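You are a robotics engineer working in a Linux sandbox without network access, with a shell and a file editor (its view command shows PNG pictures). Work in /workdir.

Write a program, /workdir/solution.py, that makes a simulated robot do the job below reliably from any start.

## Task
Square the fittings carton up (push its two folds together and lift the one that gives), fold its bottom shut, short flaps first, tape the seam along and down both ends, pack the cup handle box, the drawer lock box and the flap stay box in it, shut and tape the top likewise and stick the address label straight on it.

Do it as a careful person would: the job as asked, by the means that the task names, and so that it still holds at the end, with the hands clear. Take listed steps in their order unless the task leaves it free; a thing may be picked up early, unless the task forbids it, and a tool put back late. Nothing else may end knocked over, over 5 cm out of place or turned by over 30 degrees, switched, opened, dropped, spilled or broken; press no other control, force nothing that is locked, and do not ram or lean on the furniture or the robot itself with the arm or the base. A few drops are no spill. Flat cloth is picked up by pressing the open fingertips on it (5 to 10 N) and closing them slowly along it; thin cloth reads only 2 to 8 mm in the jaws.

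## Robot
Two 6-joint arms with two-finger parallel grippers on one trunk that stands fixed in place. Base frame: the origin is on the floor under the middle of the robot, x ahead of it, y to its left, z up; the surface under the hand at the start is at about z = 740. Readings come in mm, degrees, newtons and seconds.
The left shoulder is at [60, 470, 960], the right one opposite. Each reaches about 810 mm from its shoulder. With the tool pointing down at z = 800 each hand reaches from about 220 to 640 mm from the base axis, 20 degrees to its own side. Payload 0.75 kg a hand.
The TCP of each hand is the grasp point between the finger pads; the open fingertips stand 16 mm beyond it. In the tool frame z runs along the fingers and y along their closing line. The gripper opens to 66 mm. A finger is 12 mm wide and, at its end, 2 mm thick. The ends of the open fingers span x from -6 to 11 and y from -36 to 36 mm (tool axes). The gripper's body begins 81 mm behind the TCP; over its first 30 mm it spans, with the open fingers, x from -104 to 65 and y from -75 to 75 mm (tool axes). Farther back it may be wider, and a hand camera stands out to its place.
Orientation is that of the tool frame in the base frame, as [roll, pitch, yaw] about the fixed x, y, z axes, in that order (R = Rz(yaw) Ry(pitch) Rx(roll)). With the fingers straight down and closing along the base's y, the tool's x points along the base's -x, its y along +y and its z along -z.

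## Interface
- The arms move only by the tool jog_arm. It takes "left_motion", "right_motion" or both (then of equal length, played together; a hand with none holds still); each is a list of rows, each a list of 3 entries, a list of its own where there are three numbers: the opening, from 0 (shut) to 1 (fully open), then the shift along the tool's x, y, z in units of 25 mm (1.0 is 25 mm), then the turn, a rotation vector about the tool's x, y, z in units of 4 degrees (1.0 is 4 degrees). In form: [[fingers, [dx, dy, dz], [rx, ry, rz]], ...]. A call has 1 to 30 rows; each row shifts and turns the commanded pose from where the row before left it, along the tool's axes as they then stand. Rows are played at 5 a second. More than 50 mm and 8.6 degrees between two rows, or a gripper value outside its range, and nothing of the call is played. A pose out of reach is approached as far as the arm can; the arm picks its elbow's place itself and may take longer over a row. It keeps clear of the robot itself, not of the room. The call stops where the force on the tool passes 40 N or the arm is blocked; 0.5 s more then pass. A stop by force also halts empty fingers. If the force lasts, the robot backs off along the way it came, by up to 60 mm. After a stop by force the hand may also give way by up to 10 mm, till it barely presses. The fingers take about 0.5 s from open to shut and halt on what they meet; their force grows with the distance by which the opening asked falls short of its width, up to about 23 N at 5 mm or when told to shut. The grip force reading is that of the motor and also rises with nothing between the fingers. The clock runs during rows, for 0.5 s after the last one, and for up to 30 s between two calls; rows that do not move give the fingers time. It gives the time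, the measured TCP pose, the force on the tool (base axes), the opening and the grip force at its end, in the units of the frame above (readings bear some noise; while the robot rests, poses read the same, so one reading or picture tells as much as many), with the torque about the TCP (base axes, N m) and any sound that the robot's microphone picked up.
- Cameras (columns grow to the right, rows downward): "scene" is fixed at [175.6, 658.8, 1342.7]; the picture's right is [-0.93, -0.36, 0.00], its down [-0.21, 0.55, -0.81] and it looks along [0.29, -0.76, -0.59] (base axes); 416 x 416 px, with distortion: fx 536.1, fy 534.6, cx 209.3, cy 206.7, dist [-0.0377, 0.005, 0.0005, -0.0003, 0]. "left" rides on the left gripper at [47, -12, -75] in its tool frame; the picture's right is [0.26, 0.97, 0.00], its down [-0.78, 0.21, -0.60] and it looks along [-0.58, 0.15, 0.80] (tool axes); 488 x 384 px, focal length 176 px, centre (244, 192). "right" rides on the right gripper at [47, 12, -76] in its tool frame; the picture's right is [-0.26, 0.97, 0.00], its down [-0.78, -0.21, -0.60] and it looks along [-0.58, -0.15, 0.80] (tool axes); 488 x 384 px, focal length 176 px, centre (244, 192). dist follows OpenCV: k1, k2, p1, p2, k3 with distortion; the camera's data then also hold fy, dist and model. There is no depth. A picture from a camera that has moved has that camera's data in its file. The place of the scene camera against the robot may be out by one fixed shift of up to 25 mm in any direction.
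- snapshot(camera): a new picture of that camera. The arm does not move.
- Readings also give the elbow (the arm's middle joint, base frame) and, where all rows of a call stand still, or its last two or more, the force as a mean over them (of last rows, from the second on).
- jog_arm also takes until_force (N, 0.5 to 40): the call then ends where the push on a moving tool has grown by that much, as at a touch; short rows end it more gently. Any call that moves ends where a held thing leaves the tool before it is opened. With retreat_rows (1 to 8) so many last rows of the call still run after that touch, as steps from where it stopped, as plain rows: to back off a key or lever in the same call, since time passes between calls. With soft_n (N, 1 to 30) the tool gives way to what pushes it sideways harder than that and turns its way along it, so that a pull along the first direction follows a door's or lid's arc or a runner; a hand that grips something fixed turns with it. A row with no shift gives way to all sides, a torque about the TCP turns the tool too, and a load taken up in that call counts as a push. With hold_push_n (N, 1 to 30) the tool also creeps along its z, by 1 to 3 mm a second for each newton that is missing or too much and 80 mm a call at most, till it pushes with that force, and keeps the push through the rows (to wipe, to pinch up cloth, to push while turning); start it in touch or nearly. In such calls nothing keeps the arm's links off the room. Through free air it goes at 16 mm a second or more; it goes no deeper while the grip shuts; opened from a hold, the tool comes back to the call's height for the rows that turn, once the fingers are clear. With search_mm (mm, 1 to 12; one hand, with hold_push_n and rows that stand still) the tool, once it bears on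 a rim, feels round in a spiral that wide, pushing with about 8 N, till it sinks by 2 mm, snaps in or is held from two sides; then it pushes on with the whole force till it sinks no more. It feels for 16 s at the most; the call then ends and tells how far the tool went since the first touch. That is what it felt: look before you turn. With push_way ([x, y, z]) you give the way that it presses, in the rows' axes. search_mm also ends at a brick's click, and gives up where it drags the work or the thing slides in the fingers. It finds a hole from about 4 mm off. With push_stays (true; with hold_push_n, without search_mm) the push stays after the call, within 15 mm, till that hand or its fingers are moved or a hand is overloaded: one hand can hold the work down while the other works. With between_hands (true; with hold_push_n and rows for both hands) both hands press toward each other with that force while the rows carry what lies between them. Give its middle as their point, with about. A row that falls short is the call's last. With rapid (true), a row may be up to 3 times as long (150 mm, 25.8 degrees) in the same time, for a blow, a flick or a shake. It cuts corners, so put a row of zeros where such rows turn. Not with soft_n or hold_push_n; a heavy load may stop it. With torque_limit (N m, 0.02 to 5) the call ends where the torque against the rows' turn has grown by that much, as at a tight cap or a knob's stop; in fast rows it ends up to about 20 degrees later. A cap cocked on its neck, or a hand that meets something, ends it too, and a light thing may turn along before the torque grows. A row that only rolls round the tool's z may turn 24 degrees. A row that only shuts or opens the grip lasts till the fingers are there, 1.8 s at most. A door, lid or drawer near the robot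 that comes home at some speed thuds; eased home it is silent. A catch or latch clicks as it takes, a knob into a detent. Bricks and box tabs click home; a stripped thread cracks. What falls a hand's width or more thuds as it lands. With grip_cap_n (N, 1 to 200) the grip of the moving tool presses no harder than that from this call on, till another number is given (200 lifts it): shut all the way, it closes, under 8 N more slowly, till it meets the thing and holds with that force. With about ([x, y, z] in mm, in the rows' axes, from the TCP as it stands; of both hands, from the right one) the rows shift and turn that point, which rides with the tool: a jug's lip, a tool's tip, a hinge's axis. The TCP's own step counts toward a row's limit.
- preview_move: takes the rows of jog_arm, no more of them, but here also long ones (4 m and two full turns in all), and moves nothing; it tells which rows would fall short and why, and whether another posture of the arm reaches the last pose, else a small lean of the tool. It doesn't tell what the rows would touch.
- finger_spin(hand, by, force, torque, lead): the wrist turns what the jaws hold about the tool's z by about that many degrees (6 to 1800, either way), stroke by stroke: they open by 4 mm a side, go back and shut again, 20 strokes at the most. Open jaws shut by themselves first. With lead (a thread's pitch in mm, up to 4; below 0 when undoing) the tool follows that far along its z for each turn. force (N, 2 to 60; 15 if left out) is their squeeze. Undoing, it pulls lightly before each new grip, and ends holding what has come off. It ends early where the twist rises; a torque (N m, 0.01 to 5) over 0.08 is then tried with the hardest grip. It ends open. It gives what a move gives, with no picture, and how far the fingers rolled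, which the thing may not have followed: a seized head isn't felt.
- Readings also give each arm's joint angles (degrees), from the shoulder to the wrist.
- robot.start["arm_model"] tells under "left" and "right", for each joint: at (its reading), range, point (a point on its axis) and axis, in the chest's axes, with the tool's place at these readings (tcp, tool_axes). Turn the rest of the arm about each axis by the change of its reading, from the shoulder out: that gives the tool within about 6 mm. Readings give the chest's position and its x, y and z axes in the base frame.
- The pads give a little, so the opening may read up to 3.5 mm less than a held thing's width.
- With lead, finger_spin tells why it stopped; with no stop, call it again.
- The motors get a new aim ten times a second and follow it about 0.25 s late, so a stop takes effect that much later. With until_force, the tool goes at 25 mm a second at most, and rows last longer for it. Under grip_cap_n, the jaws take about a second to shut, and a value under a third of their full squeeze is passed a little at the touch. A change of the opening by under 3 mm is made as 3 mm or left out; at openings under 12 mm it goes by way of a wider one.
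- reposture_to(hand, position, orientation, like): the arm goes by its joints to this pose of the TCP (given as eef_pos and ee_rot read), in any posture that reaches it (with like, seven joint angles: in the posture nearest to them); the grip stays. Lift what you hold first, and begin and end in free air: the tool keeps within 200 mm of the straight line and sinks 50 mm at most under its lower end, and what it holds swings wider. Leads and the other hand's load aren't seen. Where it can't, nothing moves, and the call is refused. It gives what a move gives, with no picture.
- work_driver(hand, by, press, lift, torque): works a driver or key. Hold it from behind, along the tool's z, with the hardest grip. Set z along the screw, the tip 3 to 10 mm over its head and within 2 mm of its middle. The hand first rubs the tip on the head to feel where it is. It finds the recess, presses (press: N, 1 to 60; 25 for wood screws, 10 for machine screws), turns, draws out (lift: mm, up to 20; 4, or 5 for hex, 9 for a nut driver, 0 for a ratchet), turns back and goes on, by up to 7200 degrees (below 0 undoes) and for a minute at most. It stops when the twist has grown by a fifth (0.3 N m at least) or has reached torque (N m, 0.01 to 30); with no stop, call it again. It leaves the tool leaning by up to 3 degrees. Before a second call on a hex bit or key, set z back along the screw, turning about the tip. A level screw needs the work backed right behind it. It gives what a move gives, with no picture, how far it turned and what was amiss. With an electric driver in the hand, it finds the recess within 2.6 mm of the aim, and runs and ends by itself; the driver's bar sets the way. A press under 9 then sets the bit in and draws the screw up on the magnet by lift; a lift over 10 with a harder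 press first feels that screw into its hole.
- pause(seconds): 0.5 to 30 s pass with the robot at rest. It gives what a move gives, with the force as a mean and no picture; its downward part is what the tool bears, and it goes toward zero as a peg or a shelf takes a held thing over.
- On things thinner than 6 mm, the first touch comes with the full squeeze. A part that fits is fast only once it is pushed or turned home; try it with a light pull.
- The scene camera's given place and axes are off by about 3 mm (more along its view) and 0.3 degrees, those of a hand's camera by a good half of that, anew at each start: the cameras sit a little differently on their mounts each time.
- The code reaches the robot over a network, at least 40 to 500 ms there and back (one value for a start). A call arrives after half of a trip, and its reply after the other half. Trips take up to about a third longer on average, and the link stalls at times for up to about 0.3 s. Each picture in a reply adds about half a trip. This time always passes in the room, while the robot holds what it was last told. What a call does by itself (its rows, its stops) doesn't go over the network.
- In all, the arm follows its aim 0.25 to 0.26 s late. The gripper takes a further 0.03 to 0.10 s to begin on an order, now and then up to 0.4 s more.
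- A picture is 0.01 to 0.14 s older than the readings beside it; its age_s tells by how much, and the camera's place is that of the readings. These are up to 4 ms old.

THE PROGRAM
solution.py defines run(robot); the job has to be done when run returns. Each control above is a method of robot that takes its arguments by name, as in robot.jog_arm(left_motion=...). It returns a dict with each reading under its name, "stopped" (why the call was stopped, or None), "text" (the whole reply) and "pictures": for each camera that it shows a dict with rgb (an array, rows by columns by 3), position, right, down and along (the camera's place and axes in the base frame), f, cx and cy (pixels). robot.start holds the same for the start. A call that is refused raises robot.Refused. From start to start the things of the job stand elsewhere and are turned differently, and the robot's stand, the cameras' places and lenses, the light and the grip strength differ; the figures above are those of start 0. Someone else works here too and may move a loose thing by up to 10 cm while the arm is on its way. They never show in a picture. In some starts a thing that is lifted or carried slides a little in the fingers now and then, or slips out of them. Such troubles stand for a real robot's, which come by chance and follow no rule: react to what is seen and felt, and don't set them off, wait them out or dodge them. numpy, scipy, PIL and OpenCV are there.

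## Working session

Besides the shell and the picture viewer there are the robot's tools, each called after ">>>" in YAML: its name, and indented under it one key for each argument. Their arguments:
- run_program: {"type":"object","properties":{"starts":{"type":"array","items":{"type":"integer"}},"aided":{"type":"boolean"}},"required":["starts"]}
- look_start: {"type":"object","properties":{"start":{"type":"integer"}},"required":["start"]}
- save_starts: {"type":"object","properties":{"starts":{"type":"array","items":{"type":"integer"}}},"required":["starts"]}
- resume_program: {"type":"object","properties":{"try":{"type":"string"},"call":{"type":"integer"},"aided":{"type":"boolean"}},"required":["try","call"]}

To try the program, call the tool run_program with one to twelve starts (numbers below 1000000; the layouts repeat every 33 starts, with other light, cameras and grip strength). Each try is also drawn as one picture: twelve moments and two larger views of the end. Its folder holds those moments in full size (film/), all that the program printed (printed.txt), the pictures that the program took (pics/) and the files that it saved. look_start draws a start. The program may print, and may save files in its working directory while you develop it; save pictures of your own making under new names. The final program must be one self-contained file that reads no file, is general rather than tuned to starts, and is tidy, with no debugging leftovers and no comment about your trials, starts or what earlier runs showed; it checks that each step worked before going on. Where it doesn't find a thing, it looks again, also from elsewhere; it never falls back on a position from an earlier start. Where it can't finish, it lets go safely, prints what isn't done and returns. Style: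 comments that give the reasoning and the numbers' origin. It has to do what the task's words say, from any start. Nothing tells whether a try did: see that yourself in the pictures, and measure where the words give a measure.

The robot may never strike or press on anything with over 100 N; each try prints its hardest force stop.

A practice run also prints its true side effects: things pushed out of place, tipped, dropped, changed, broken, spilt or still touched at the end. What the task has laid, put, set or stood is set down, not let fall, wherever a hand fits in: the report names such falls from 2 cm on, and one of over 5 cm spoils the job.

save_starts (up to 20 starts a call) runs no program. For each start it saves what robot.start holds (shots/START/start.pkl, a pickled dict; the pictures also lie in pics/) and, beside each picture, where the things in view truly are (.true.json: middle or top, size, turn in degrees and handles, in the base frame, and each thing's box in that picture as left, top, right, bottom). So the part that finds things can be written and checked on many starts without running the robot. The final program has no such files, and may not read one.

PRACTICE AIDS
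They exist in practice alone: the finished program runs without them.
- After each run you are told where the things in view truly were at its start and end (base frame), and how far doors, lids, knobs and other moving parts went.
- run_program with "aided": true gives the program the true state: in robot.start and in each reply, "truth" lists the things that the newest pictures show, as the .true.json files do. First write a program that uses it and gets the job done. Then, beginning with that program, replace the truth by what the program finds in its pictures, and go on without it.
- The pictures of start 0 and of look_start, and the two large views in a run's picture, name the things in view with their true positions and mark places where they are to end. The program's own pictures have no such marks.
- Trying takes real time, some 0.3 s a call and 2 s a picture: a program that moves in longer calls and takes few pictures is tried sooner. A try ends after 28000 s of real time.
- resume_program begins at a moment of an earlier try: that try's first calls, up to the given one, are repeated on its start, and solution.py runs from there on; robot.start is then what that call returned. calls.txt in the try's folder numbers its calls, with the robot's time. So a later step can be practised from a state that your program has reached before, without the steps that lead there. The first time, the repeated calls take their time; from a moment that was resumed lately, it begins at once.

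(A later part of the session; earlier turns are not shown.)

>>> run_program:
  starts: [163,170,147,173,174,175]
  aided: true

```text
start 163: the program ran to its end; ended at 1384 s after 633 calls; force stops 1, the hardest at 40 N; side effects: none; picture: runs/107_start163/film.png
truly, at the start (base frame, mm): fittings carton middle [400.0, -307.0, 742.0], turned -113.0 degrees; cup handle box middle [276.0, 46.0, 761.0], turned -3.0 degrees; fittings carton inside top [359.0, -289.0, 818.0], turned -113.0 degrees; drawer lock box middle [336.0, 155.0, 760.0], turned 129.0 degrees; flap stay box middle [472.0, -101.0, 757.0], turned -30.0 degrees; address label middle [488.0, 48.0, 815.0], turned -64.0 degrees; fittings carton back wall middle [342.0, -445.0, 751.0], turned to 178.0 degrees (shut 90.0, open 0.0); fittings carton back top flap middle [423.0, -479.0, 751.0], turned to 0.0 degrees (shut 90.0, open 0.0); fittings carton right wall middle [328.0, -477.0, 744.0], turned to 2.0 degrees (shut 90.0, open 0.0); label feeder middle [511.0, 59.0, 777.0], turned -64.0 degrees; fittings carton back bottom flap middle [260.0, -410.0, 751.0], turned to 0.0 degrees (shut 90.0, open 0.0); fittings carton right top flap middle [406.0, -510.0, 744.0], turned to -0.0 degrees (shut 90.0, open 0.0); fittings carton front top flap middle [482.0, -341.0, 742.0], turned to 0.0 degrees (shut 90.0, open 0.0); fittings carton left wall middle [414.0, -274.0, 748.0], turned to 2.0 degrees (shut 90.0, open 0.0); fittings carton left top flap middle [492.0, -307.0, 748.0], turned to 0.0 degrees (shut 90.0, open 0.0); fittings carton right bottom flap middle [250.0, -444.0, 744.0], turned to -0.0 degrees (shut 90.0, open 0.0)
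truly, at the end (base frame, mm): fittings carton middle [392.0, -158.0, 792.0], turned -61.0 degrees; address label middle [345.0, -161.0, 846.0], turned -152.0 degrees; fittings carton right top flap middle [361.0, -260.0, 838.0], turned to 91.6 degrees (shut 90.0, open 0.0); fittings carton right wall middle [379.0, -294.0, 792.0], turned to 89.7 degrees (shut 90.0, open 0.0); fittings carton back top flap middle [291.0, -214.0, 843.0], turned to 90.1 degrees (shut 90.0, open 0.0); fittings carton back wall middle [258.0, -233.0, 792.0], turned to 90.3 degrees (shut 90.0, open 0.0); fittings carton front top flap middle [359.0, -177.0, 843.0], turned to 90.4 degrees (shut 90.0, open 0.0); red tape gun middle [407.0, -672.0, 769.0], turned 24.0 degrees; fittings carton left top flap middle [290.0, -131.0, 837.0], turned to 92.6 degrees (shut 90.0, open 0.0); label feeder middle [511.0, 59.0, 777.0], turned -64.0 degrees; fittings carton left wall middle [271.0, -98.0, 792.0], turned to 89.7 degrees (shut 90.0, open 0.0); leaflet middle [711.0, -392.0, 873.0], turned -85.0 degrees
truly, parts that move: fittings carton back wall turns from 90 (shut) to 0 (open) degrees: 178 at the start, 45 to 178 on the way, 90.3 at the end; fittings carton back top flap turns from 90 (shut) to 0 (open) degrees: 0 at the start, -1.2 to 90.5 on the way, 90.1 at the end; fittings carton right wall turns from 90 (shut) to 0 (open) degrees: 2 at the start, 2 to 135 on the way, 89.7 at the end; fittings carton back bottom flap turns from 90 (shut) to 0 (open) degrees: 0 at the start, -0.1 to 90.4 on the way, 90 at the end; fittings carton right top flap turns from 90 (shut) to 0 (open) degrees: -0 at the start, -0.1 to 160.1 on the way, 91.6 at the end; fittings carton front top flap turns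 from 90 (shut) to 0 (open) degrees: 0 at the start, 0 to 90.4 on the way, 90.4 at the end; fittings carton left wall turns from 90 (shut) to 0 (open) degrees: 2 at the start, 2 to 135 on the way, 89.7 at the end; fittings carton left top flap turns from 90 (shut) to 0 (open) degrees: 0 at the start, 0 to 162.4 on the way, 92.6 at the end
square: stopped in row 12 (right hand): the force on the tool passed its limit at 40 N (the readings are from after the stop); the commanded pose is now the measured one

start 170: the program ran to its end; ended at 1009 s after 464 calls; force stops 0; side effects: none; picture: runs/107_start170/film.png
truly, at the start (base frame, mm): fittings carton middle [405.0, -193.0, 742.0], turned -90.0 degrees; cup handle box middle [394.0, 197.0, 761.0], turned 21.0 degrees; fittings carton inside top [360.0, -193.0, 818.0], turned -90.0 degrees; drawer lock box middle [341.0, -8.0, 760.0], turned 105.0 degrees; flap stay box middle [228.0, 40.0, 757.0], turned -82.0 degrees; address label middle [450.0, 22.0, 815.0], turned -95.0 degrees; label feeder middle [476.0, 20.0, 777.0], turned -95.0 degrees; fittings carton left bottom flap middle [320.0, -157.0, 748.0], turned to 0.0 degrees (shut 90.0, open 0.0); fittings carton left wall middle [405.0, -158.0, 748.0], turned to 2.0 degrees (shut 90.0, open 0.0); fittings carton front bottom flap middle [316.0, -192.0, 742.0], turned to 0.0 degrees (shut 90.0, open 0.0); fittings carton back bottom flap middle [315.0, -342.0, 751.0], turned to 0.0 degrees (shut 90.0, open 0.0); fittings carton back wall middle [404.0, -343.0, 751.0], turned to 178.0 degrees (shut 90.0, open 0.0); fittings carton left top flap middle [490.0, -158.0, 748.0], turned to 0.0 degrees (shut 90.0, open 0.0);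 fittings carton front top flap middle [494.0, -193.0, 742.0], turned to 0.0 degrees (shut 90.0, open 0.0); fittings carton back top flap middle [493.0, -343.0, 751.0], turned to 0.0 degrees (shut 90.0, open 0.0); leaflet middle [689.0, -205.0, 873.0], turned -91.0 degrees
truly, at the end (base frame, mm): fittings carton middle [260.0, -149.0, 866.0], turned -78.0 degrees; cup handle box middle [261.0, 235.0, 761.0], turned 91.0 degrees; fittings carton inside top [335.0, -133.0, 911.0], turned -78.0 degrees; drawer lock box middle [442.0, 216.0, 760.0], turned 91.0 degrees; flap stay box middle [350.0, 234.0, 757.0], turned -89.0 degrees; address label middle [450.0, 22.0, 815.0], turned -95.0 degrees; fittings carton right bottom flap middle [351.0, -205.0, 913.0], turned to 91.0 degrees (shut 90.0, open 0.0); fittings carton left bottom flap middle [320.0, -61.0, 913.0], turned to 90.0 degrees (shut 90.0, open 0.0); fittings carton right wall middle [359.0, -242.0, 866.0], turned to 89.8 degrees (shut 90.0, open 0.0); fittings carton left wall middle [312.0, -24.0, 866.0], turned to 89.8 degrees (shut 90.0, open 0.0); fittings carton front bottom flap middle [298.0, -141.0, 917.0], turned to 90.3 degrees (shut 90.0, open 0.0); fittings carton back bottom flap middle [373.0, -125.0, 917.0], turned to 90.3 degrees (shut 90.0, open 0.0); fittings carton back wall middle [411.0, -117.0, 866.0], turned to 90.2 degrees (shut 90.0, open 0.0); fittings carton front top flap middle [260.0, -149.0, 778.0], turned to 0.1 degrees (shut 90.0, open 0.0); label feeder middle [476.0, 20.0, 777.0], turned -95.0 degrees; leaflet middle [689.0, -205.0, 873.0], turned -91.0 degrees
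truly, parts that move: fittings carton left bottom flap turns from 90 (shut) to 0 (open) degrees: 0 at the start, 0 to 158.3 on the way, 90 at the end; fittings carton left wall turns from 90 (shut) to 0 (open) degrees: 2 at the start, 2 to 135 on the way, 89.8 at the end; fittings carton front bottom flap turns from 90 (shut) to 0 (open) degrees: 0 at the start, -1.5 to 90.4 on the way, 90.3 at the end; fittings carton back bottom flap turns from 90 (shut) to 0 (open) degrees: 0 at the start, -1.5 to 90.4 on the way, 90.3 at the end; fittings carton back wall turns from 90 (shut) to 0 (open) degrees: 178 at the start, 45 to 178 on the way, 90.2 at the end; fittings carton left top flap turns from 90 (shut) to 0 (open) degrees: 0 at the start, 0 to 1.3 on the way, 1.2 at the end; fittings carton front top flap turns from 90 (shut) to 0 (open) degrees: 0 at the start, -0.2 to 4.2 on the way, 0.1 at the end; fittings carton back top flap turns from 90 (shut) to 0 (open) degrees: 0 at the start, -1.4 to 0.5 on the way, -0.1 at the end
fold short flaps: the carton has been moved
roll: the carton's corners are out of reach
roll: the carton's corners are out of reach
roll: the carton's corners are out of reach
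roll: the carton's corners are out of reach

start 147: the program ran to its end; ended at 1392 s after 682 calls; force stops 0; side effects: none; picture: runs/107_start147/film.png
truly, at the start (base frame, mm): cup handle box middle [284.0, 47.0, 761.0], turned -84.0 degrees; fittings carton inside top [524.0, -294.0, 818.0], turned -86.0 degrees; drawer lock box middle [524.0, -33.0, 760.0], turned -27.0 degrees; flap stay box middle [406.0, -111.0, 757.0], turned -167.0 degrees; address label middle [447.0, 97.0, 815.0], turned -98.0 degrees; label feeder middle [473.0, 94.0, 777.0], turned -98.0 degrees; fittings carton back bottom flap middle [489.0, -446.0, 751.0], turned to 0.0 degrees (shut 90.0, open 0.0); fittings carton front bottom flap middle [480.0, -296.0, 742.0], turned to 0.0 degrees (shut 90.0, open 0.0); fittings carton back wall middle [578.0, -441.0, 751.0], turned to 178.0 degrees (shut 90.0, open 0.0); fittings carton left bottom flap middle [481.0, -261.0, 748.0], turned to 0.0 degrees (shut 90.0, open 0.0); fittings carton left wall middle [566.0, -256.0, 748.0], turned to 2.0 degrees (shut 90.0, open 0.0); red tape gun middle [416.0, -633.0, 769.0], turned 21.0 degrees; fittings carton back top flap middle [666.0, -435.0, 751.0], turned to 0.0 degrees (shut 90.0, open 0.0); fittings carton front top flap middle [657.0, -285.0, 742.0], turned to 0.0 degrees (shut 90.0, open 0.0); fittings carton left top flap middle [651.0, -251.0, 748.0], turned to 0.0 degrees (shut 90.0, open 0.0); leaflet middle [797.0, -370.0, 873.0], turned -87.0 degrees
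truly, at the end (base frame, mm): fittings carton middle [402.0, -63.0, 792.0], turned -38.0 degrees; address label middle [372.0, -86.0, 845.0], turned -127.0 degrees; red tape gun middle [417.0, -633.0, 769.0], turned 22.0 degrees; fittings carton back top flap middle [333.0, -156.0, 843.0], turned to 90.0 degrees (shut 90.0, open 0.0); fittings carton back wall middle [309.0, -186.0, 792.0], turned to 91.2 degrees (shut 90.0, open 0.0); fittings carton right top flap middle [413.0, -171.0, 837.0], turned to 92.7 degrees (shut 90.0, open 0.0); fittings carton right wall middle [444.0, -194.0, 792.0], turned to 88.8 degrees (shut 90.0, open 0.0); label feeder middle [473.0, 94.0, 777.0], turned -98.0 degrees; fittings carton front top flap middle [378.0, -94.0, 843.0], turned to 90.2 degrees (shut 90.0, open 0.0); fittings carton left top flap middle [298.0, -79.0, 838.0], turned to 91.4 degrees (shut 90.0, open 0.0)
truly, parts that move: fittings carton back bottom flap turns from 90 (shut) to 0 (open) degrees: 0 at the start, -1.5 to 90.4 on the way, 90 at the end; fittings carton front bottom flap turns from 90 (shut) to 0 (open) degrees: 0 at the start, -1.5 to 90.4 on the way, 90 at the end; fittings carton back wall turns from 90 (shut) to 0 (open) degrees: 178 at the start, 45 to 178 on the way, 91.2 at the end; fittings carton left bottom flap turns from 90 (shut) to 0 (open) degrees: 0 at the start, 0 to 163.6 on the way, 89.7 at the end; fittings carton left wall turns from 90 (shut) to 0 (open) degrees: 2 at the start, 2 to 135 on the way, 88.8 at the end; fittings carton back top flap turns from 90 (shut) to 0 (open) degrees: 0 at the start, -3.7 to 90.4 on the way, 90 at the end; fittings carton front top flap turns from 90 (shut) to 0 (open) degrees: 0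 at the start, 0 to 90.4 on the way, 90.2 at the end; fittings carton left top flap turns from 90 (shut) to 0 (open) degrees: 0 at the start, 0 to 163 on the way, 91.4 at the end
tape: the thing has left the fingers

start 173: the program ran to its end; ended at 1255 s after 642 calls; force stops 0; side effects: none; picture: runs/107_start173/film.png
truly, at the start (base frame, mm): fittings carton middle [465.0, -109.0, 742.0], turned -81.0 degrees; cup handle box middle [361.0, 233.0, 761.0], turned 177.0 degrees; fittings carton inside top [421.0, -116.0, 818.0], turned -81.0 degrees; drawer lock box middle [307.0, 98.0, 760.0], turned 126.0 degrees; flap stay box middle [446.0, 142.0, 757.0], turned -24.0 degrees; address label middle [549.0, 184.0, 815.0], turned -91.0 degrees; fittings carton left bottom flap middle [375.0, -88.0, 748.0], turned to 0.0 degrees (shut 90.0, open 0.0); fittings carton front bottom flap middle [377.0, -123.0, 742.0], turned to 0.0 degrees (shut 90.0, open 0.0); label feeder middle [575.0, 183.0, 777.0], turned -91.0 degrees; fittings carton left wall middle [459.0, -75.0, 748.0], turned to 2.0 degrees (shut 90.0, open 0.0); fittings carton back bottom flap middle [400.0, -271.0, 751.0], turned to 0.0 degrees (shut 90.0, open 0.0); fittings carton back wall middle [488.0, -257.0, 751.0], turned to 178.0 degrees (shut 90.0, open 0.0); fittings carton left top flap middle [543.0, -62.0, 748.0], turned to 0.0 degrees (shut 90.0, open 0.0); fittings carton front top flap middle [552.0, -96.0, 742.0], turned to 0.0 degrees (shut 90.0, open 0.0); fittings carton back top flap middle [575.0, -244.0, 751.0], turned to 0.0 degrees (shut 90.0, open 0.0)
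truly, at the end (base frame, mm): fittings carton middle [406.0, -68.0, 792.0], turned -39.0 degrees; address label middle [372.0, -95.0, 845.0], turned -128.0 degrees; fittings carton back top flap middle [333.0, -158.0, 843.0], turned to 89.9 degrees (shut 90.0, open 0.0); fittings carton right top flap middle [415.0, -174.0, 839.0], turned to 90.0 degrees (shut 90.0, open 0.0); fittings carton back wall middle [309.0, -187.0, 792.0], turned to 90.1 degrees (shut 90.0, open 0.0); fittings carton right wall middle [444.0, -199.0, 792.0], turned to 89.9 degrees (shut 90.0, open 0.0); red tape gun middle [531.0, -551.0, 769.0], turned -13.0 degrees; label feeder middle [575.0, 183.0, 777.0], turned -91.0 degrees; fittings carton front top flap middle [382.0, -98.0, 843.0], turned to 90.3 degrees (shut 90.0, open 0.0); fittings carton left top flap middle [301.0, -81.0, 839.0], turned to 90.0 degrees (shut 90.0, open 0.0)
truly, parts that move: fittings carton left bottom flap turns from 90 (shut) to 0 (open) degrees: 0 at the start, 0 to 160.8 on the way, 89.7 at the end; fittings carton front bottom flap turns from 90 (shut) to 0 (open) degrees: 0 at the start, -1.6 to 90.6 on the way, 90 at the end; fittings carton left wall turns from 90 (shut) to 0 (open) degrees: 2 at the start, 2 to 135 on the way, 89.9 at the end; fittings carton back bottom flap turns from 90 (shut) to 0 (open) degrees: 0 at the start, -1.5 to 90.6 on the way, 90 at the end; fittings carton back wall turns from 90 (shut) to 0 (open) degrees: 178 at the start, 45 to 178 on the way, 90.1 at the end; fittings carton left top flap turns from 90 (shut) to 0 (open) degrees: 0 at the start, 0 to 158 on the way, 90 at the end; fittings carton front top flap turns from 90 (shut) to 0 (open) degrees: 0 at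 the start, -0.2 to 90.3 on the way, 90.3 at the end; fittings carton back top flap turns from 90 (shut) to 0 (open) degrees: 0 at the start, -1 to 90.3 on the way, 89.9 at the end
pack: the flap stay box has been moved

start 174: the program ran to its end; ended at 449 s after 256 calls; force stops 0; side effects: none; picture: runs/107_start174/film.png
truly, at the start (base frame, mm): cup handle box middle [390.0, 71.0, 761.0], turned 95.0 degrees; fittings carton inside top [465.0, -261.0, 818.0], turned -104.0 degrees; drawer lock box middle [340.0, -53.0, 760.0], turned -122.0 degrees; flap stay box middle [460.0, -72.0, 757.0], turned -169.0 degrees; address label middle [569.0, 120.0, 815.0], turned -75.0 degrees; fittings carton front bottom flap middle [422.0, -251.0, 742.0], turned to 0.0 degrees (shut 90.0, open 0.0); fittings carton left bottom flap middle [434.0, -218.0, 748.0], turned to 0.0 degrees (shut 90.0, open 0.0); fittings carton back bottom flap middle [386.0, -397.0, 751.0], turned to 0.0 degrees (shut 90.0, open 0.0); fittings carton right bottom flap middle [382.0, -432.0, 744.0], turned to -0.0 degrees (shut 90.0, open 0.0); fittings carton left wall middle [516.0, -238.0, 748.0], turned to 2.0 degrees (shut 90.0, open 0.0); fittings carton back wall middle [473.0, -418.0, 751.0], turned to 178.0 degrees (shut 90.0, open 0.0); fittings carton left top flap middle [599.0, -258.0, 748.0], turned to 0.0 degrees (shut 90.0, open 0.0); fittings carton front top flap middle [594.0, -293.0, 742.0], turned to 0.0 degrees (shut 90.0, open 0.0); fittings carton back top flap middle [559.0, -439.0, 751.0], turned to 0.0 degrees (shut 90.0, open 0.0); fittings carton right top flap middle [547.0, -472.0, 744.0], turned to -0.0 degrees (shut 90.0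, open 0.0); red tape gun middle [413.0, -607.0, 769.0], turned 13.0 degrees
truly, at the end (base frame, mm): fittings carton middle [366.0, -224.0, 742.0], turned -105.0 degrees; cup handle box middle [256.0, 228.0, 761.0], turned 89.0 degrees; drawer lock box middle [343.0, 213.0, 760.0], turned -91.0 degrees; flap stay box middle [426.0, 227.0, 757.0], turned -88.0 degrees; address label middle [569.0, 120.0, 815.0], turned -75.0 degrees; fittings carton right wall middle [334.0, -344.0, 818.0], turned to 81.0 degrees (shut 90.0, open 0.0); fittings carton left wall middle [392.0, -127.0, 818.0], turned to 81.0 degrees (shut 90.0, open 0.0); fittings carton right top flap middle [416.0, -365.0, 817.0], turned to -0.0 degrees (shut 90.0, open 0.0); fittings carton left top flap middle [474.0, -149.0, 818.0], turned to 0.0 degrees (shut 90.0, open 0.0); fittings carton left bottom flap middle [309.0, -106.0, 818.0], turned to 1.3 degrees (shut 90.0, open 0.0); fittings carton right bottom flap middle [252.0, -322.0, 817.0], turned to -0.0 degrees (shut 90.0, open 0.0); fittings carton back wall middle [360.0, -247.0, 894.0], turned to 99.0 degrees (shut 90.0, open 0.0); fittings carton back top flap middle [446.0, -269.0, 894.0], turned to 0.0 degrees (shut 90.0, open 0.0); fittings carton front top flap middle [452.0, -247.0, 743.0], turned to 1.3 degrees (shut 90.0, open 0.0); fittings carton back bottom flap middle [274.0, -224.0, 894.0], turned to 0.0 degrees (shut 90.0, open 0.0); red tape gun middle [413.0, -607.0, 769.0], turned 13.0 degrees
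truly, parts that move: fittings carton front bottom flap turns from 90 (shut) to 0 (open) degrees: 0 at the start, 0 to 0.1 on the way, 0.1 at the end; fittings carton left bottom flap turns from 90 (shut) to 0 (open) degrees: 0 at the start, 0 to 2.4 on the way, 1.3 at the end; fittings carton back bottom flap turns from 90 (shut) to 0 (open) degrees: 0 at the start, 0 to 0 on the way, 0 at the end; fittings carton right bottom flap turns from 90 (shut) to 0 (open) degrees: -0 at the start, -0 to -0 on the way, -0 at the end; fittings carton left wall turns from 90 (shut) to 0 (open) degrees: 2 at the start, 2 to 135 on the way, 81 at the end; fittings carton back wall turns from 90 (shut) to 0 (open) degrees: 178 at the start, 45 to 178 on the way, 99 at the end; fittings carton left top flap turns from 90 (shut) to 0 (open) degrees: 0 at the start, 0 to 0 on the way, 0 at the end; fittings carton front top flap turns from 90 (shut) to 0 (open) degrees: 0 at the start, 0 to 1.3 on the way, 1.3 at the end
roll: row 4 (row 4: joint 2 at its end (1 is at the shoulder); short by 19.0 mm and 0.0 degrees)
roll: row 4 (row 4: joint 2 at its end (1 is at the shoulder); short by 20.0 mm and 0.0 degrees)
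roll: row 4 (row 4: joint 2 at its end (1 is at the shoulder); short by 19.0 mm and 0.0 degrees)
roll: row 4 (row 4: joint 2 at its end (1 is at the shoulder); short by 20.0 mm and 0.0 degrees)
roll: row 4 (row 4: joint 2 at its end (1 is at the shoulder); short by 22.0 mm and 0.0 degrees)

start 175: the program ran to its end; ended at 1279 s after 689 calls; force stops 0; side effects: carton handles was dropped, not set down; cup handle box was let fall 10 cm into its place; picture: runs/107_start175/film.png
truly, at the start (base frame, mm): fittings carton middle [459.0, -52.0, 742.0], turned -78.0 degrees; cup handle box middle [440.0, 275.0, 761.0], turned -164.0 degrees; fittings carton inside top [416.0, -61.0, 818.0], turned -78.0 degrees; drawer lock box middle [477.0, 159.0, 760.0], turned 131.0 degrees; flap stay box middle [598.0, 137.0, 757.0], turned -45.0 degrees; address label middle [632.0, 284.0, 815.0], turned -55.0 degrees; fittings carton left bottom flap middle [369.0, -35.0, 748.0], turned to 0.0 degrees (shut 90.0, open 0.0); fittings carton front bottom flap middle [372.0, -71.0, 742.0], turned to 0.0 degrees (shut 90.0, open 0.0); fittings carton left wall middle [452.0, -18.0, 748.0], turned to 2.0 degrees (shut 90.0, open 0.0); fittings carton back bottom flap middle [403.0, -217.0, 751.0], turned to 0.0 degrees (shut 90.0, open 0.0); fittings carton right bottom flap middle [415.0, -251.0, 744.0], turned to -0.0 degrees (shut 90.0, open 0.0); fittings carton back wall middle [490.0, -199.0, 751.0], turned to 178.0 degrees (shut 90.0, open 0.0); fittings carton left top flap middle [535.0, 0.0, 748.0], turned to 0.0 degrees (shut 90.0, open 0.0); fittings carton front top flap middle [546.0, -34.0, 742.0], turned to 0.0 degrees (shut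 90.0, open 0.0); fittings carton right wall middle [498.0, -233.0, 744.0], turned to 2.0 degrees (shut 90.0, open 0.0); label feeder middle [654.0, 299.0, 777.0], turned -55.0 degrees
truly, at the end (base frame, mm): fittings carton middle [483.0, 28.0, 792.0], turned -90.0 degrees; cup handle box middle [445.0, 269.0, 761.0], turned 173.0 degrees; address label middle [632.0, 284.0, 815.0], turned -55.0 degrees; fittings carton left top flap middle [406.0, 137.0, 877.0], turned to 0.0 degrees (shut 90.0, open 0.0); fittings carton left wall middle [406.0, 137.0, 792.0], turned to 87.5 degrees (shut 90.0, open 0.0); fittings carton right top flap middle [405.0, -86.0, 877.0], turned to 1.1 degrees (shut 90.0, open 0.0); fittings carton front top flap middle [483.0, 28.0, 881.0], turned to 0.2 degrees (shut 90.0, open 0.0); fittings carton left bottom flap middle [408.0, 99.0, 746.0], turned to 89.8 degrees (shut 90.0, open 0.0); fittings carton back top flap middle [329.0, 23.0, 881.0], turned to 0.5 degrees (shut 90.0, open 0.0); label feeder middle [654.0, 299.0, 777.0], turned -55.0 degrees; fittings carton back wall middle [329.0, 23.0, 792.0], turned to 92.5 degrees (shut 90.0, open 0.0); fittings carton right wall middle [405.0, -86.0, 792.0], turned to 87.5 degrees (shut 90.0, open 0.0)
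truly, parts that move: fittings carton left bottom flap turns from 90 (shut) to 0 (open) degrees: 0 at the start, 0 to 164.1 on the way, 89.8 at the end; fittings carton front bottom flap turns from 90 (shut) to 0 (open) degrees: 0 at the start, -1.5 to 90.4 on the way, 90.1 at the end; fittings carton left wall turns from 90 (shut) to 0 (open) degrees: 2 at the start, 2 to 135 on the way, 87.5 at the end; fittings carton back bottom flap turns from 90 (shut) to 0 (open) degrees: 0 at the start, -1.5 to 90.4 on the way, 90.1 at the end; fittings carton right bottom flap turns from 90 (shut) to 0 (open) degrees: -0 at the start, -0 to 164.3 on the way, 89.8 at the end; fittings carton back wall turns from 90 (shut) to 0 (open) degrees: 178 at the start, 45 to 178 on the way, 92.5 at the end; fittings carton left top flap turns from 90 (shut) to 0 (open) degrees: 0 at the start, 0 to 0 on the way, 0 at the end; fittings carton front top flap turns from 90 (shut) to 0 (open) degrees: 0 at the start, 0 to 2.8 on the way, 0.2 at the end
park: the thing has left the fingers
tape: the right hand can't reach [ 571. -223. 1241.]
tape: the thing has left the fingers
The tape can't be seen all along the seam and down both ends.
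pack: the flap stay box has been moved
pack: the thing has left the fingers
```

```bash
cd /workdir; ./sm.sh 107_start170 | cut -c1-1500; echo; ./sm.sh 107_start174 | cut -c1-1500; echo; ./sm.sh 107_start175 | cut -c1-2500; cat sm.sh tl.sh
```

```text
107_start170: 114:square 129:square 143:square 157:square 185:square 200:square 215:square 241:roll 257:roll 274:short  !!'the carton has been moved'  291:short 303:short 316:long 328:long 345:tape 399:roll 412:roll 423:roll  !!"the carton's corners are out of reach"  432:roll 443:roll  !!"the carton's corners are out of reach"  452:roll  !!"the carton's corners are out of reach"  461:roll  !!"the carton's corners are out of reach"  == stopped 

107_start174: 84:square 99:square 124:roll  !!'row 4 (row 4: joint 2 at its end (1 is at the shoulder); short by 19.0 mm and 0.0 degrees)'  152:roll  !!'row 4 (row 4: joint 2 at its end (1 is at the shoulder); short by 20.0 mm and 0.0 degrees)'  180:roll  !!'row 4 (row 4: joint 2 at its end (1 is at the shoulder); short by 19.0 mm and 0.0 degrees)'  208:roll  !!'row 4 (row 4: joint 2 at its end (1 is at the shoulder); short by 20.0 mm and 0.0 degrees)'  236:roll  !!'row 4 (row 4: joint 2 at its end (1 is at the shoulder); short by 22.0 mm and 0.0 degrees)'  == stopped 

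107_start175:  !!'the thing has left the fingers'  85:square 98:square 124:roll 142:short 161:long 173:long 190:tape  !!"the right hand can't reach [ 571. -223. 1241.]"  219:tape  !!'the thing has left the fingers'  239:tape 250:tape 357:tape 415:tape 472:roll 485:roll 496:roll 507:roll 519:roll 531:pack 543:pack  !!'the flap stay box has been moved'  564:pack 629:pack 635:pack 665:pack 671:pack  !!'the thing has left the fingers'  == stopped 
#!/bin/bash
# sm.sh run... : one-line step history + hitches
for r in "$@"; do for d in $(ls -d /workdir/runs/${r}*); do echo "$(basename $d): $(grep '^== \(CP\|STEP\|HITCH\|stopped\)\|Traceback\|Error' $d/log.txt | sed -E "s/== CP ([0-9]+).*/\1/; s/== STEP /:/; s/== HITCH Hitch\((.*)\)/ !!\1 /; s/fold_//; s/_flaps//" | cut -c1-120 | tr '\n' ' ' | sed 's/ :/:/g')"; done; done
#!/bin/bash
# tl.sh run cp [skip] [count]: log from a checkpoint on, terse
d=$(ls -d /workdir/runs/${1}* | sort | tail -1); n=$(grep -n "== CP $2 " $d/log.txt | head -1 | cut -d: -f1)
tail -n +$((n+${3:-0})) $d/log.txt | sed 's/  */ /g; s/\[ /[/g; s/\. / /g; s/\.\]/]/g; s/ o66//g; s/ t[0-9]* / /' | sed -E "s/ (back|front|left|right)B=(90|89)//g; s/ (left|right)W=[0-9]+//g" | awk '/^ heard/{sub(/^ heard /,""); gsub(/, /,""); h=" <"$0">"; next} {print substr($0,1,'${W:-120}') h; h=""}' | head -${4:-40}
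```

```bash
cd /workdir && cat src/1_motion.py
```

```text
from contextlib import suppress
from functools import cache, partial
from itertools import combinations, islice, product
from typing import NamedTuple

import cv2
import numpy as np
from scipy.optimize import minimize
from scipy.sparse import csr_matrix
from scipy.sparse.csgraph import connected_components
from scipy.spatial.transform import Rotation

X, Y, Z = np.eye(3)
TABLE = 740.0


class Hitch(Exception):
    """A step did not go as planned. The caller backs off, looks again and retries."""


class Failure(Exception):
    """Something has gone wrong that can't be made good."""


def demand(condition, trouble):
    if not condition:
        raise Hitch(trouble)


# ---------------------------------------------------------------- geometry

def sin(degrees):
    return np.sin(np.radians(degrees))


def cos(degrees):
    return np.cos(np.radians(degrees))


def wrap(degrees, period=360.0):
    return (degrees + period / 2) % period - period / 2


def size(v):
    return float(np.linalg.norm(v))


def unit(v):
    return np.asarray(v, float) / size(v)


def point(xy, z):
    return np.array([xy[0], xy[1], z], float)


def heading(degrees):
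    return np.array([cos(degrees), sin(degrees), 0.0])


def bearing(v):
    return float(np.degrees(np.arctan2(v[1], v[0])))


def turn(axis, degrees):
    x, y, z = unit(axis)
    K = np.array([[0, -z, y], [z, 0, -x], [-y, x, 0]])
    return np.eye(3) + sin(degrees) * K + (1 - cos(degrees)) * K @ K


def rotation(vector):
    return Rotation.from_rotvec(vector, degrees=True).as_matrix()


def rotation_vector(R):
    return Rotation.from_matrix(R).as_rotvec(degrees=True)


def frame(z, x):
    z = unit(z)
    x = unit(x - z * (x @ z))
    return np.column_stack([x, np.cross(z, x), z])


def lean(way, degrees, camera_up=False):
    """Fingers down, tipped towards the level direction `way`, the jaws closing across it."""
    up = way * cos(degrees) + Z * sin(degrees)
    return frame(way * sin(degrees) - Z * cos(degrees), up if camera_up else -up)


def between(a, b, share):
    return a[0] + (b[0] - a[0]) * share, a[1] @ rotation(rotation_vector(a[1].T @ b[1]) * share)


def steps(a, b, mm, degrees):
    return int(np.ceil(max(size(b[0] - a[0]) / mm, size(rotation_vector(a[1].T @ b[1])) / degrees, 1)))


# ---------------------------------------------------------------- arms

TIPS = 16.0     # the fingertips stand this far beyond the TCP
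JAWS = 66.0     # widest opening


class Aim(NamedTuple):
    """A waypoint: the place of the fingertips' middle, the tool's axes, the opening in mm
    (None: as it is), a force to put on the work, and where it acts, measured from the tips."""
    p: np.ndarray
    R: np.ndarray
    gap: float = None
    push: np.ndarray = np.zeros(3)
    at: np.ndarray = np.zeros(3)

    def moved(self, by):
        return self._replace(p=self.p + by)

    def opened(self, gap):
        return self._replace(gap=gap)


class Arm:
    """One arm: its links and ranges (those of the robot's arm_model), and what it was last told."""
    LOW = np.array([-175.0, -104, 26, -175, -105, -175])   # the elbow is kept 15 degrees off straight
    HIGH = np.array([175.0, 70, 178, 175, 126, 175])
    UPPER, FORE, HAND = np.array([60.0, 0, 300]), 300.0, 199.7 + TIPS
    GIVE = np.array([0.6, 0.25, 0.27, 0.5, 0.4, 3.5])   # degrees per N m, measured by pressing

    def __init__(self, name):
        self.name = name
        self.side = 1 if name == "left" else -1
        self.shoulder = np.array([60.0, 470.0 * self.side, 960.0])
        self.offset = np.zeros(6)    # true joint angles less the readings
        self.mount = np.zeros(6)     # the camera's true seat against the given one: mm, degrees
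        self.trim = np.zeros(6)      # the lag that the friction model leaves over
        self.drift = np.zeros(6)     # the way in which each joint last moved, -1 to 1
        self.cast = None             # the camera's colour cast
        self.load = 0.0, np.zeros(3)   # the weight in the jaws, and its middle in the tool's axes
        self.aim = self.q = self.command = None

    def chain(self, q):
        """The tips' pose, with a point on each joint's axis and that axis."""
        s = -self.side
        R1 = turn(Z, s * q[0])
        R2 = R1 @ turn(Y, q[1])
        R3 = R2 @ turn(Y, q[2])
        R4 = R3 @ turn(Z, s * q[3])
        R = R4 @ turn(Y, q[4]) @ turn(Z, s * q[5])
        elbow = self.shoulder + R2 @ self.UPPER
        wrist = elbow + R3[:, 2] * self.FORE
        points = np.array([self.shoulder, self.shoulder, elbow, elbow, wrist, wrist])
        axes = np.array([s * Z, R1[:, 1], R1[:, 1], s * R3[:, 2], R4[:, 1], s * R[:, 2]])
        return wrist + R[:, 2] * self.HAND, R, points, axes

    def solve(self, p, R):
        """The joint angles for a pose, with the wrist bent either way; none if out of reach."""
        s, w = -self.side, p - R[:, 2] * self.HAND - self.shoulder
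        a, b, d = size(self.UPPER), self.FORE, size(w)
        if d > a + b - 3:
            return []
        kink = np.arctan2(self.UPPER[0], self.UPPER[2])
        q2 = np.arctan2(size(w[:2]), w[2]) - np.arccos((a * a + d * d - b * b) / (2 * a * d)) - kink
        q3 = np.pi - np.arccos((a * a + b * b - d * d) / (2 * a * b)) + kink
        M = (turn(Z, bearing(w)) @ turn(Y, np.degrees(q2 + q3))).T @ R
        return [np.degrees([s * np.arctan2(w[1], w[0]), q2, q3, s * np.arctan2(k * M[1, 2], k * M[0, 2]),
                            k * np.arccos(np.clip(M[2, 2], -1, 1)), s * np.arctan2(k * M[2, 1], -k * M[2, 0])])
                for k in (1, -1)]

    def room(self, q):
        """Degrees to the nearest joint end, or to the straight wrist, where the arm can't follow. The robot goes by its readings."""
        q = q - self.offset
        return min((q - self.LOW).min(), (self.HIGH - q).min(), abs(q[4]) - 8)

    def follow(self, q, aims):
        """The least room on straight lines from the joint angles q through the aims."""
        least, last = self.room(q), self.chain(q)[:2]
        for aim in aims:
            n = steps(last, aim, 40, 8)
            if n > 21:   # half a turn might be made either way round
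                return -np.inf
            for k in range(1, n + 1):
                options = self.solve(*between(last, aim, k / n))
                if not options or np.abs(options[int(q[4] < 0)] - q).max() > 70:
                    return -np.inf
                q = options[int(q[4] < 0)]
                least = min(least, self.room(q))
            last = aim
        return least

    def told(self, q, aim):
        """The pose to ask for so that the soft joints end at q, pushing as the aim says."""
        p, R, points, axes = self.chain(q)
        elbow, wrist = points[2], points[4]
        # Link masses in kg and the lags in degrees are fitted to readings of free moves:
        # each joint trails by its friction, the shoulder's growing with the weight that it bears.
        masses = ((0.8, 0.3 * self.shoulder + 0.7 * elbow), (0.75, (elbow + wrist) / 2), (1.05, wrist + R[:, 2] * 66))
        weight = 9.81e-3 * sum(m * (c - self.shoulder) @ np.cross(axes[1], Z) for m, c in masses)
        lag = -self.drift * np.array([0.08, 0.065 * weight + 0.22, 0.45, 0.0, 0.2, 0.1])
        lag[1] += 0.065 * weight - 0.1
        for force, at in ((aim.push, aim.at), (Z * self.load[0], R @ self.load[1])):
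            lag -= self.GIVE * np.sum(axes * np.cross((p + at - points) / 1000, force), axis=1)
        p, R = self.chain(q - self.offset - lag - self.trim)[:2]
        return p - R[:, 2] * TIPS, R


class Body:
    """Both arms, moved in the true base frame."""

    def __init__(self, robot):
        self.robot, self.reply, self.heard = robot, robot.start, ""
        self.left, self.right = self.arms = Arm("left"), Arm("right")
        self.take_stock()

    def joints(self, arm):
        return np.delete(self.reply[arm.name + "_joint angles"], 2)   # the third is a dummy

    def read(self, arm):
        return (np.array(self.reply[arm.name + "_eef_pos"]),
                Rotation.from_euler("xyz", self.reply[arm.name + "_ee_rot"], degrees=True).as_matrix())

    def gap(self, arm):
        return self.reply[arm.name + "_opening"]

    def force(self, arm):
        return np.array(self.reply[arm.name + "_wrist_force"])

    def pose(self, arm):
        """Where the fingertips truly are."""
        p, R = self.read(arm)
        return corrected(arm, self.joints(arm), arm.offset, p + R[:, 2] * TIPS, R)

    def lag(self, arm):
        """How far the point at which the hand pushes is from where it should be."""
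        p, R = self.pose(arm)
        return p + R @ arm.aim.R.T @ arm.aim.at - arm.aim.p - arm.aim.at

    def take_stock(self):
        """At the start and after a stop the commanded pose is the measured one."""
        for arm in self.arms:
            arm.command = self.read(arm)
            self.reckon(arm)

    def reckon(self, arm):
        arm.q, arm.aim = self.joints(arm) + arm.offset, Aim(*self.pose(arm), arm.aim.gap if arm.aim else JAWS)

    def trim(self, *arms):
        """In free air, what a hand falls short by is added to its later commands."""
        for arm in arms or self.arms:
            arm.trim = np.clip(arm.trim + self.joints(arm) + arm.offset - arm.q, -2.5, 2.5)

    def call(self, name, **arguments):
        try:
            self.reply = getattr(self.robot, name)(**arguments)
        except self.robot.Refused as refusal:
            raise Hitch(f"{name} was refused: {refusal}") from None
        self.heard += self.reply.get("heard", "")

    def move(self, plan, mm=35, degrees=7, rest=1, holding=None, **options):
        """Takes each arm of the plan through its aims on straight lines, the arms in step, at so
        many mm and degrees a row. `holding` is the width of a thing that must stay in the jaws."""
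        plan = {arm: [aims] if isinstance(aims, Aim) else list(aims) for arm, aims in plan.items()}
        count = max(map(len, plan.values()))
        plan = {arm: aims + aims[-1:] * (count - len(aims)) for arm, aims in plan.items()}
        for _ in range(4):
            rows = self.lay_out(plan, mm, degrees, rest)
            leg = self.play(rows, options)
            demand(not holding or min(map(self.gap, plan)) > holding - 9, "the thing has left the fingers")
            if leg is None:
                return
            # Springy card or a box just let go counts as a held thing leaving: go on from there.
            plan = {arm: aims[leg:] for arm, aims in plan.items()}
        raise Hitch("the move keeps being stopped")

    def lay_out(self, plan, mm, degrees, rest):
        """Rows of (number of the leg, {arm: (aim, joint angles)})."""
        rows, last = [], {arm: (arm.aim, arm.q) for arm in plan}
        for leg, ends in enumerate(zip(*plan.values())):
            begins = [last[arm][0] for arm in plan]
            n = max(steps(a, b, mm, degrees) for a, b in zip(begins, ends))
            for share in np.arange(1, n + 1) / n:
                for arm, a, b in zip(plan, begins, ends):
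                    aim = Aim(*between(a, b, share), a.gap if b.gap is None else b.gap,
                              a.push + (b.push - a.push) * share, a.at + (b.at - a.at) * share)
                    options = arm.solve(aim.p, aim.R)
                    if not options:
                        raise Hitch(f"the {arm.name} hand can't reach {aim.p.round()}")
                    last[arm] = aim, min(options, key=lambda q: size(q - last[arm][1]))
                rows.append((leg, dict(last)))
        return rows + rows[-1:] * rest

    def play(self, rows, options):
        """Plays the rows; gives the leg at which a held thing left the tool, if one did."""
        while rows:
            arms, legs = list(rows[0][1]), []
            before = {arm: (arm.aim, arm.q, arm.command, arm.drift) for arm in arms}
            motions = {arm.name + "_motion": [] for arm in arms}
            while rows and len(legs) <= 27:
                (leg, row), rows = rows[0], rows[1:]
                told = {}
                for arm, (aim, q) in row.items():
                    arm.drift = np.clip(arm.drift + (q - arm.q) / 0.4, -1, 1)
                    arm.aim, arm.q, told[arm] = aim, q, arm.told(q, aim)
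                n = max(steps(arm.command, told[arm], 49, 8.4) for arm in arms)
                legs += [leg] * n
                for arm in arms:
                    for k in range(n, 0, -1):
                        (p0, R0), (p, R) = arm.command, between(arm.command, told[arm], 1 / k)
                        motions[arm.name + "_motion"].append([float(arm.aim.gap / JAWS), (R0.T @ (p - p0) / 25).tolist(),
                                                              (rotation_vector(R0.T @ R) / 4).tolist()])
                        arm.command = p, R
            try:
                self.call("jog_arm", **motions, **options)
            except Hitch:
                for arm, state in before.items():
                    arm.aim, arm.q, arm.command, arm.drift = state
                raise
            stopped = self.reply["stopped"]
            short = [text for key, text in self.reply.items() if "out of reach" in key]
            if stopped:
                self.take_stock()
                if "held thing" not in stopped:
                    raise Hitch(stopped)
                return legs[int(stopped.split("row ")[1].split()[0].strip(":")) - 1]
            if short:   # the commanded pose is now unknown: a move by the joints to where the arm is sets it anew
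                for arm in arms:
                    self.reckon(arm)
                    self.reposture(arm, arm.q)
                raise Hitch(short[0])
        return None

    def rise(self, arm, z=1010):
        """Straight up, as far as the reach allows."""
        for top in np.arange(z, arm.aim.p[2], -30):
            if arm.follow(arm.q, [arm.aim.moved(Z * (top - arm.aim.p[2]))]) > 0:
                return self.move({arm: Aim(point(arm.aim.p, top), arm.aim.R)})

    def enter(self, plan, **options):
        """Brings each arm through free air to the first of its aims, with the wrist bent the way
        that leaves room for the others too. If no straight line leads there, it goes by its joints."""
        plan = {arm: [aims] if isinstance(aims, Aim) else aims for arm, aims in plan.items()}
        for arm, aims in plan.items():
            if arm.follow(arm.q, aims) <= 3:
                self.change_posture(arm, aims)
        straight = {arm: aims[0] for arm, aims in plan.items()
                    if steps(arm.aim, aims[0], 0.1, 0.1) > 1 or aims[0].gap not in (None, arm.aim.gap)}
        if straight:
            self.move(straight, **options)

    def change_posture(self, arm, aims):
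        """By the joints to well above the first aim. Where the even path of the joints strays 200 mm from the
        straight line or sinks by 50, the robot takes another that can't be foreseen: so it goes in stages that don't."""
        def even(q):
            path = np.array([arm.chain(q)[0] for q in np.linspace(arm.q, q, 9)])
            line = np.linspace(path[0], path[-1], 9)
            return abs(q[4]) > 12 and max(map(size, path - line)) < 140 and path[:, 2].min() > line[:, 2].min() - 30

        postures = [(2 * min(arm.follow(q, aims), 10) + up / 20 - size(q - arm.q) / 50, q)
                    for up in (0, 40, 80, 120) if aims[0].p[2] + up < 1100 or not up for q in arm.solve(aims[0].p + Z * up, aims[0].R)]
        merit, goal = max(postures, key=lambda posture: posture[0], default=(-np.inf, None))
        demand(merit > -16, f"the {arm.name} hand can't work at {aims[0].p.round()}")
        self.rise(arm, 1040)
        for _ in range(8):
            if not any(self.reposture(arm, q) for q in [*filter(even, np.linspace(goal, arm.q, 8, endpoint=False)), goal]):
                break
            if size(goal - arm.q) < 0.01:
                return
        raise Hitch(f"the {arm.name} arm finds no way to {aims[0].p.round()}")

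    def reposture(self, arm, q):
        """Whether the robot has found a way to these joint angles."""
        arm.drift, arm.trim = np.clip((q - arm.q) / 0.4, -1, 1), np.zeros(6)
        aim = Aim(*arm.chain(q)[:2], arm.aim.gap)
        p, R = arm.told(q, aim)
        try:
            self.call("reposture_to", hand=arm.name, position=p.tolist(), like=np.insert(q - arm.offset, 2, 0).tolist(),
                      orientation=Rotation.from_matrix(R).as_euler("xyz", degrees=True).tolist())
        except Hitch:
            return False
        if self.reply["stopped"]:
            self.take_stock()
            raise Hitch(self.reply["stopped"])
        arm.aim, arm.q, arm.command = aim, q, (p, R)
        return True

    def picture(self, arm):
        return View(self.robot.snapshot(camera=arm.name)["pictures"][arm.name], arm, self)


def corrected(arm, readings, offset, p, R):
    """A pose that rides on the hand, moved from where the motors place it to where it is."""
    p0, R0 = arm.chain(readings)[:2]
    p1, R1 = arm.chain(readings + offset)[:2]
    return p1 + R1 @ R0.T @ (p - p0), R1 @ R0.T @ R
```

```bash
cd /workdir && W=170 ./tl.sh 107_start174 99 0 62
```

```text
== CP 99 t182
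#100 l [363 -114 914] e[5 2 3] F[-4 5 1] | r [307 -346 914] e[-2 -1 -2] F[0 0 -2]
 find_carton [348.7 -240.1 79.7 2.5 0 0 0 1 0 ] agree 0.99 in[314 -161 818] -100 backW=178
== STEP square
#103 l [385 -42 868] e[3 3 1] F[4 -3 -2] | r [313 -437 868] e[1 0 0] F[-1 0 0]
#104 l [385 -42 772] e[3 1 3] F[-1 2 0] | r [313 -437 772] e[-2 1 -1] F[0 0 1]
 still_there 1.0 agree 0.98 [-2.4 -4.8 -0.1]
#107 l [385 -42 756] e[3 0 1] F[-2 2 3] | r [313 -437 756] e[1 1 1] F[-1 1 3]
#108 l [385 -42 755] e[3 -1 0] F[-1 2 1] | r [313 -437 755] e[2 1 1] F[-1 1 2]
#109 l [385 -42 754] e[3 -1 2] F[-2 2 2] | r [313 -437 754] e[2 0 1] F[-1 -1 2]
#110 l [385 -42 752] e[3 0 1] F[-2 2 1] | r [313 -437 752] e[3 0 1] F[-3 0 2]
#111 l [385 -42 750] e[3 -1 2] F[-2 2 2] | r [313 -437 750] e[3 0 2] F[-1 1 2]
#112 l [385 -42 749] e[3 -1 1] F[-1 2 1] | r [313 -437 749] e[4 0 1] F[-1 -1 1]
#113 l [385 -42 748] e[3 -1 1] F[-2 3 2] | r [313 -437 748] e[3 0 1] F[-1 0 2]
#114 l [385 -42 746] e[3 -1 2] F[-3 4 2] | r [313 -437 746] e[3 0 1] F[-1 0 1]
#115 l [385 -42 744] e[3 -1 3] F[-4 6 6] | r [313 -437 744] e[3 0 1] F[-3 0 4]
#116 l [385 -42 744] e[3 -1 3] F[-3 5 6] | r [313 -437 743] e[4 -1 3] F[-4 -3 13]
#117 l [385 -42 757] e[4 -1 0] F[3 -2 -3] | r [313 -437 755] e[4 -1 1] F[1 -1 -3]
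#118 l [385 -42 750] e[2 -1 2] F[0 2 1] | r [313 -437 748] e[2 0 0] F[-2 0 1]
#119 l [380 -66 749] e[10 8 1] F[-2 10 6] | r [317 -413 747] e[1 -10 -1] F[-2 -10 6]
#121 l [380 -66 749] e[7 4 -1] F[-1 4 3] | r [346 -257 893] e[2 -6 0] F[-3 -4 0]
#122 l [376 -88 830] e[16 16 -13] F[-1 11 -3] | r [353 -217 876] e[8 -13 0] F[-4 -10 6]
#123 l [382 -57 742] e[-3 -6 6] F[2 -4 4] | r [336 -310 897] e[0 3 6] F[0 2 9]
#124 l [389 -19 869] e[-2 2 -1] F[3 -4 -2] | r [329 -348 970] e[0 -3 -1] F[1 -1 -1]
== CP 124 t227
#125 l [380 -69 999] e[-3 0 -1] F[-3 4 -2] | r [337 -305 999] e[1 -4 -1] F[1 0 -1]
 find_carton [367.5 -234.3 75.7 81.8 0 0 0 1 0 ] agree 0.98 in[323 -213 818] -105 backW=99 frontT=1 leftB=1
== STEP roll
#128 l [380 -69 1040] e[-2 0 -2] F[-4 5 -2]
 REFUSED reposture_to it found no way there; nothing moved
#131 r [337 -305 1040] e[0 -4 -2] F[0 0 -1]
#133 l [437 -97 922] e[-3 2 -13] F[-4 4 2] | r [364 -388 922] e[-2 1 -3] F[-2 1 0]
#134 l [437 -97 1040] e[-1 0 -13] F[1 0 -1]
#136 l [437 -97 922] e[-2 1 -14] F[-4 3 1]
 left hand out of reach, row 4 (row 4: joint 2 at its end (1 is at the shoulder); short by 19.0 mm and 0.0 degrees)
#139 l [430 -106 849] e[0 0 0] F[-1 1 2] | r [367 -375 840] e[0 0 1] F[-1 1 1]
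== HITCH Hitch('row 4 (row 4: joint 2 at its end (1 is at the shoulder); short by 19.0 mm and 0.0 degrees)')
#140 l [431 -106 849] e[0 0 -1] F[-1 1 1]
#141 r [367 -375 841] e[0 0 0] F[1 0 0]
#142 l [443 -57 865] e[-3 2 -13] F[4 -3 -3]
#143 r [354 -423 856] e[0 1 -3] F[0 1 -2]
#144 l [443 -57 1010] e[0 1 -12] F[0 -1 -2]
#145 l [443 -57 1040] e[1 0 -12] F[1 0 -2]
#148 l [310 330 1000] e[-2 2 -5] F[0 0 1]
#149 r [354 -423 1010] e[-1 1 -4] F[0 0 -2]
#150 r [354 -423 1040] e[-2 1 -4] F[0 0 -2]
#152 r [310 -450 1000] e[-2 -1 -3] F[0 0 1]
== CP 152 t274
#153 l [404 -91 975] e[0 1 -12] F[-4 4 0] | r [338 -350 999] e[-4 -1 -7] F[-2 0 -1]
 find_carton [367.2 -234.2 75.5 82 0 0 0 1 0 ] agree 0.98 in[323 -213 818] -105 backW=99 frontT=1 leftB=1
== STEP roll
#156 l [404 -91 1040] e[0 0 -12] F[-4 4 -1]
 REFUSED reposture_to it found no way there; nothing moved
#159 r [338 -350 1040] e[-2 0 -4] F[0 0 -3]
#161 l [438 -98 922] e[-2 1 -13] F[-4 2 1] | r [363 -388 922] e[-1 1 -3] F[-2 1 1]
#162 l [438 -98 1040] e[0 -1 -13] F[1 -1 -2]
#164 l [438 -98 922] e[-3 1 -14] F[-4 4 1]
 left hand out of reach, row 4 (row 4: joint 2 at its end (1 is at the shoulder); short by 20.0 mm and 0.0 degrees)
#167 l [430 -106 850] e[0 0 0] F[-1 1 1] | r [367 -374 839] e[0 0 0] F[0 0 2]
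== HITCH Hitch('row 4 (row 4: joint 2 at its end (1 is at the shoulder); short by 20.0 mm and 0.0 degrees)')
#168 l [430 -106 850] e[0 0 0] F[-1 1 1]
#169 r [367 -373 840] e[0 0 0] F[0 0 1]
```

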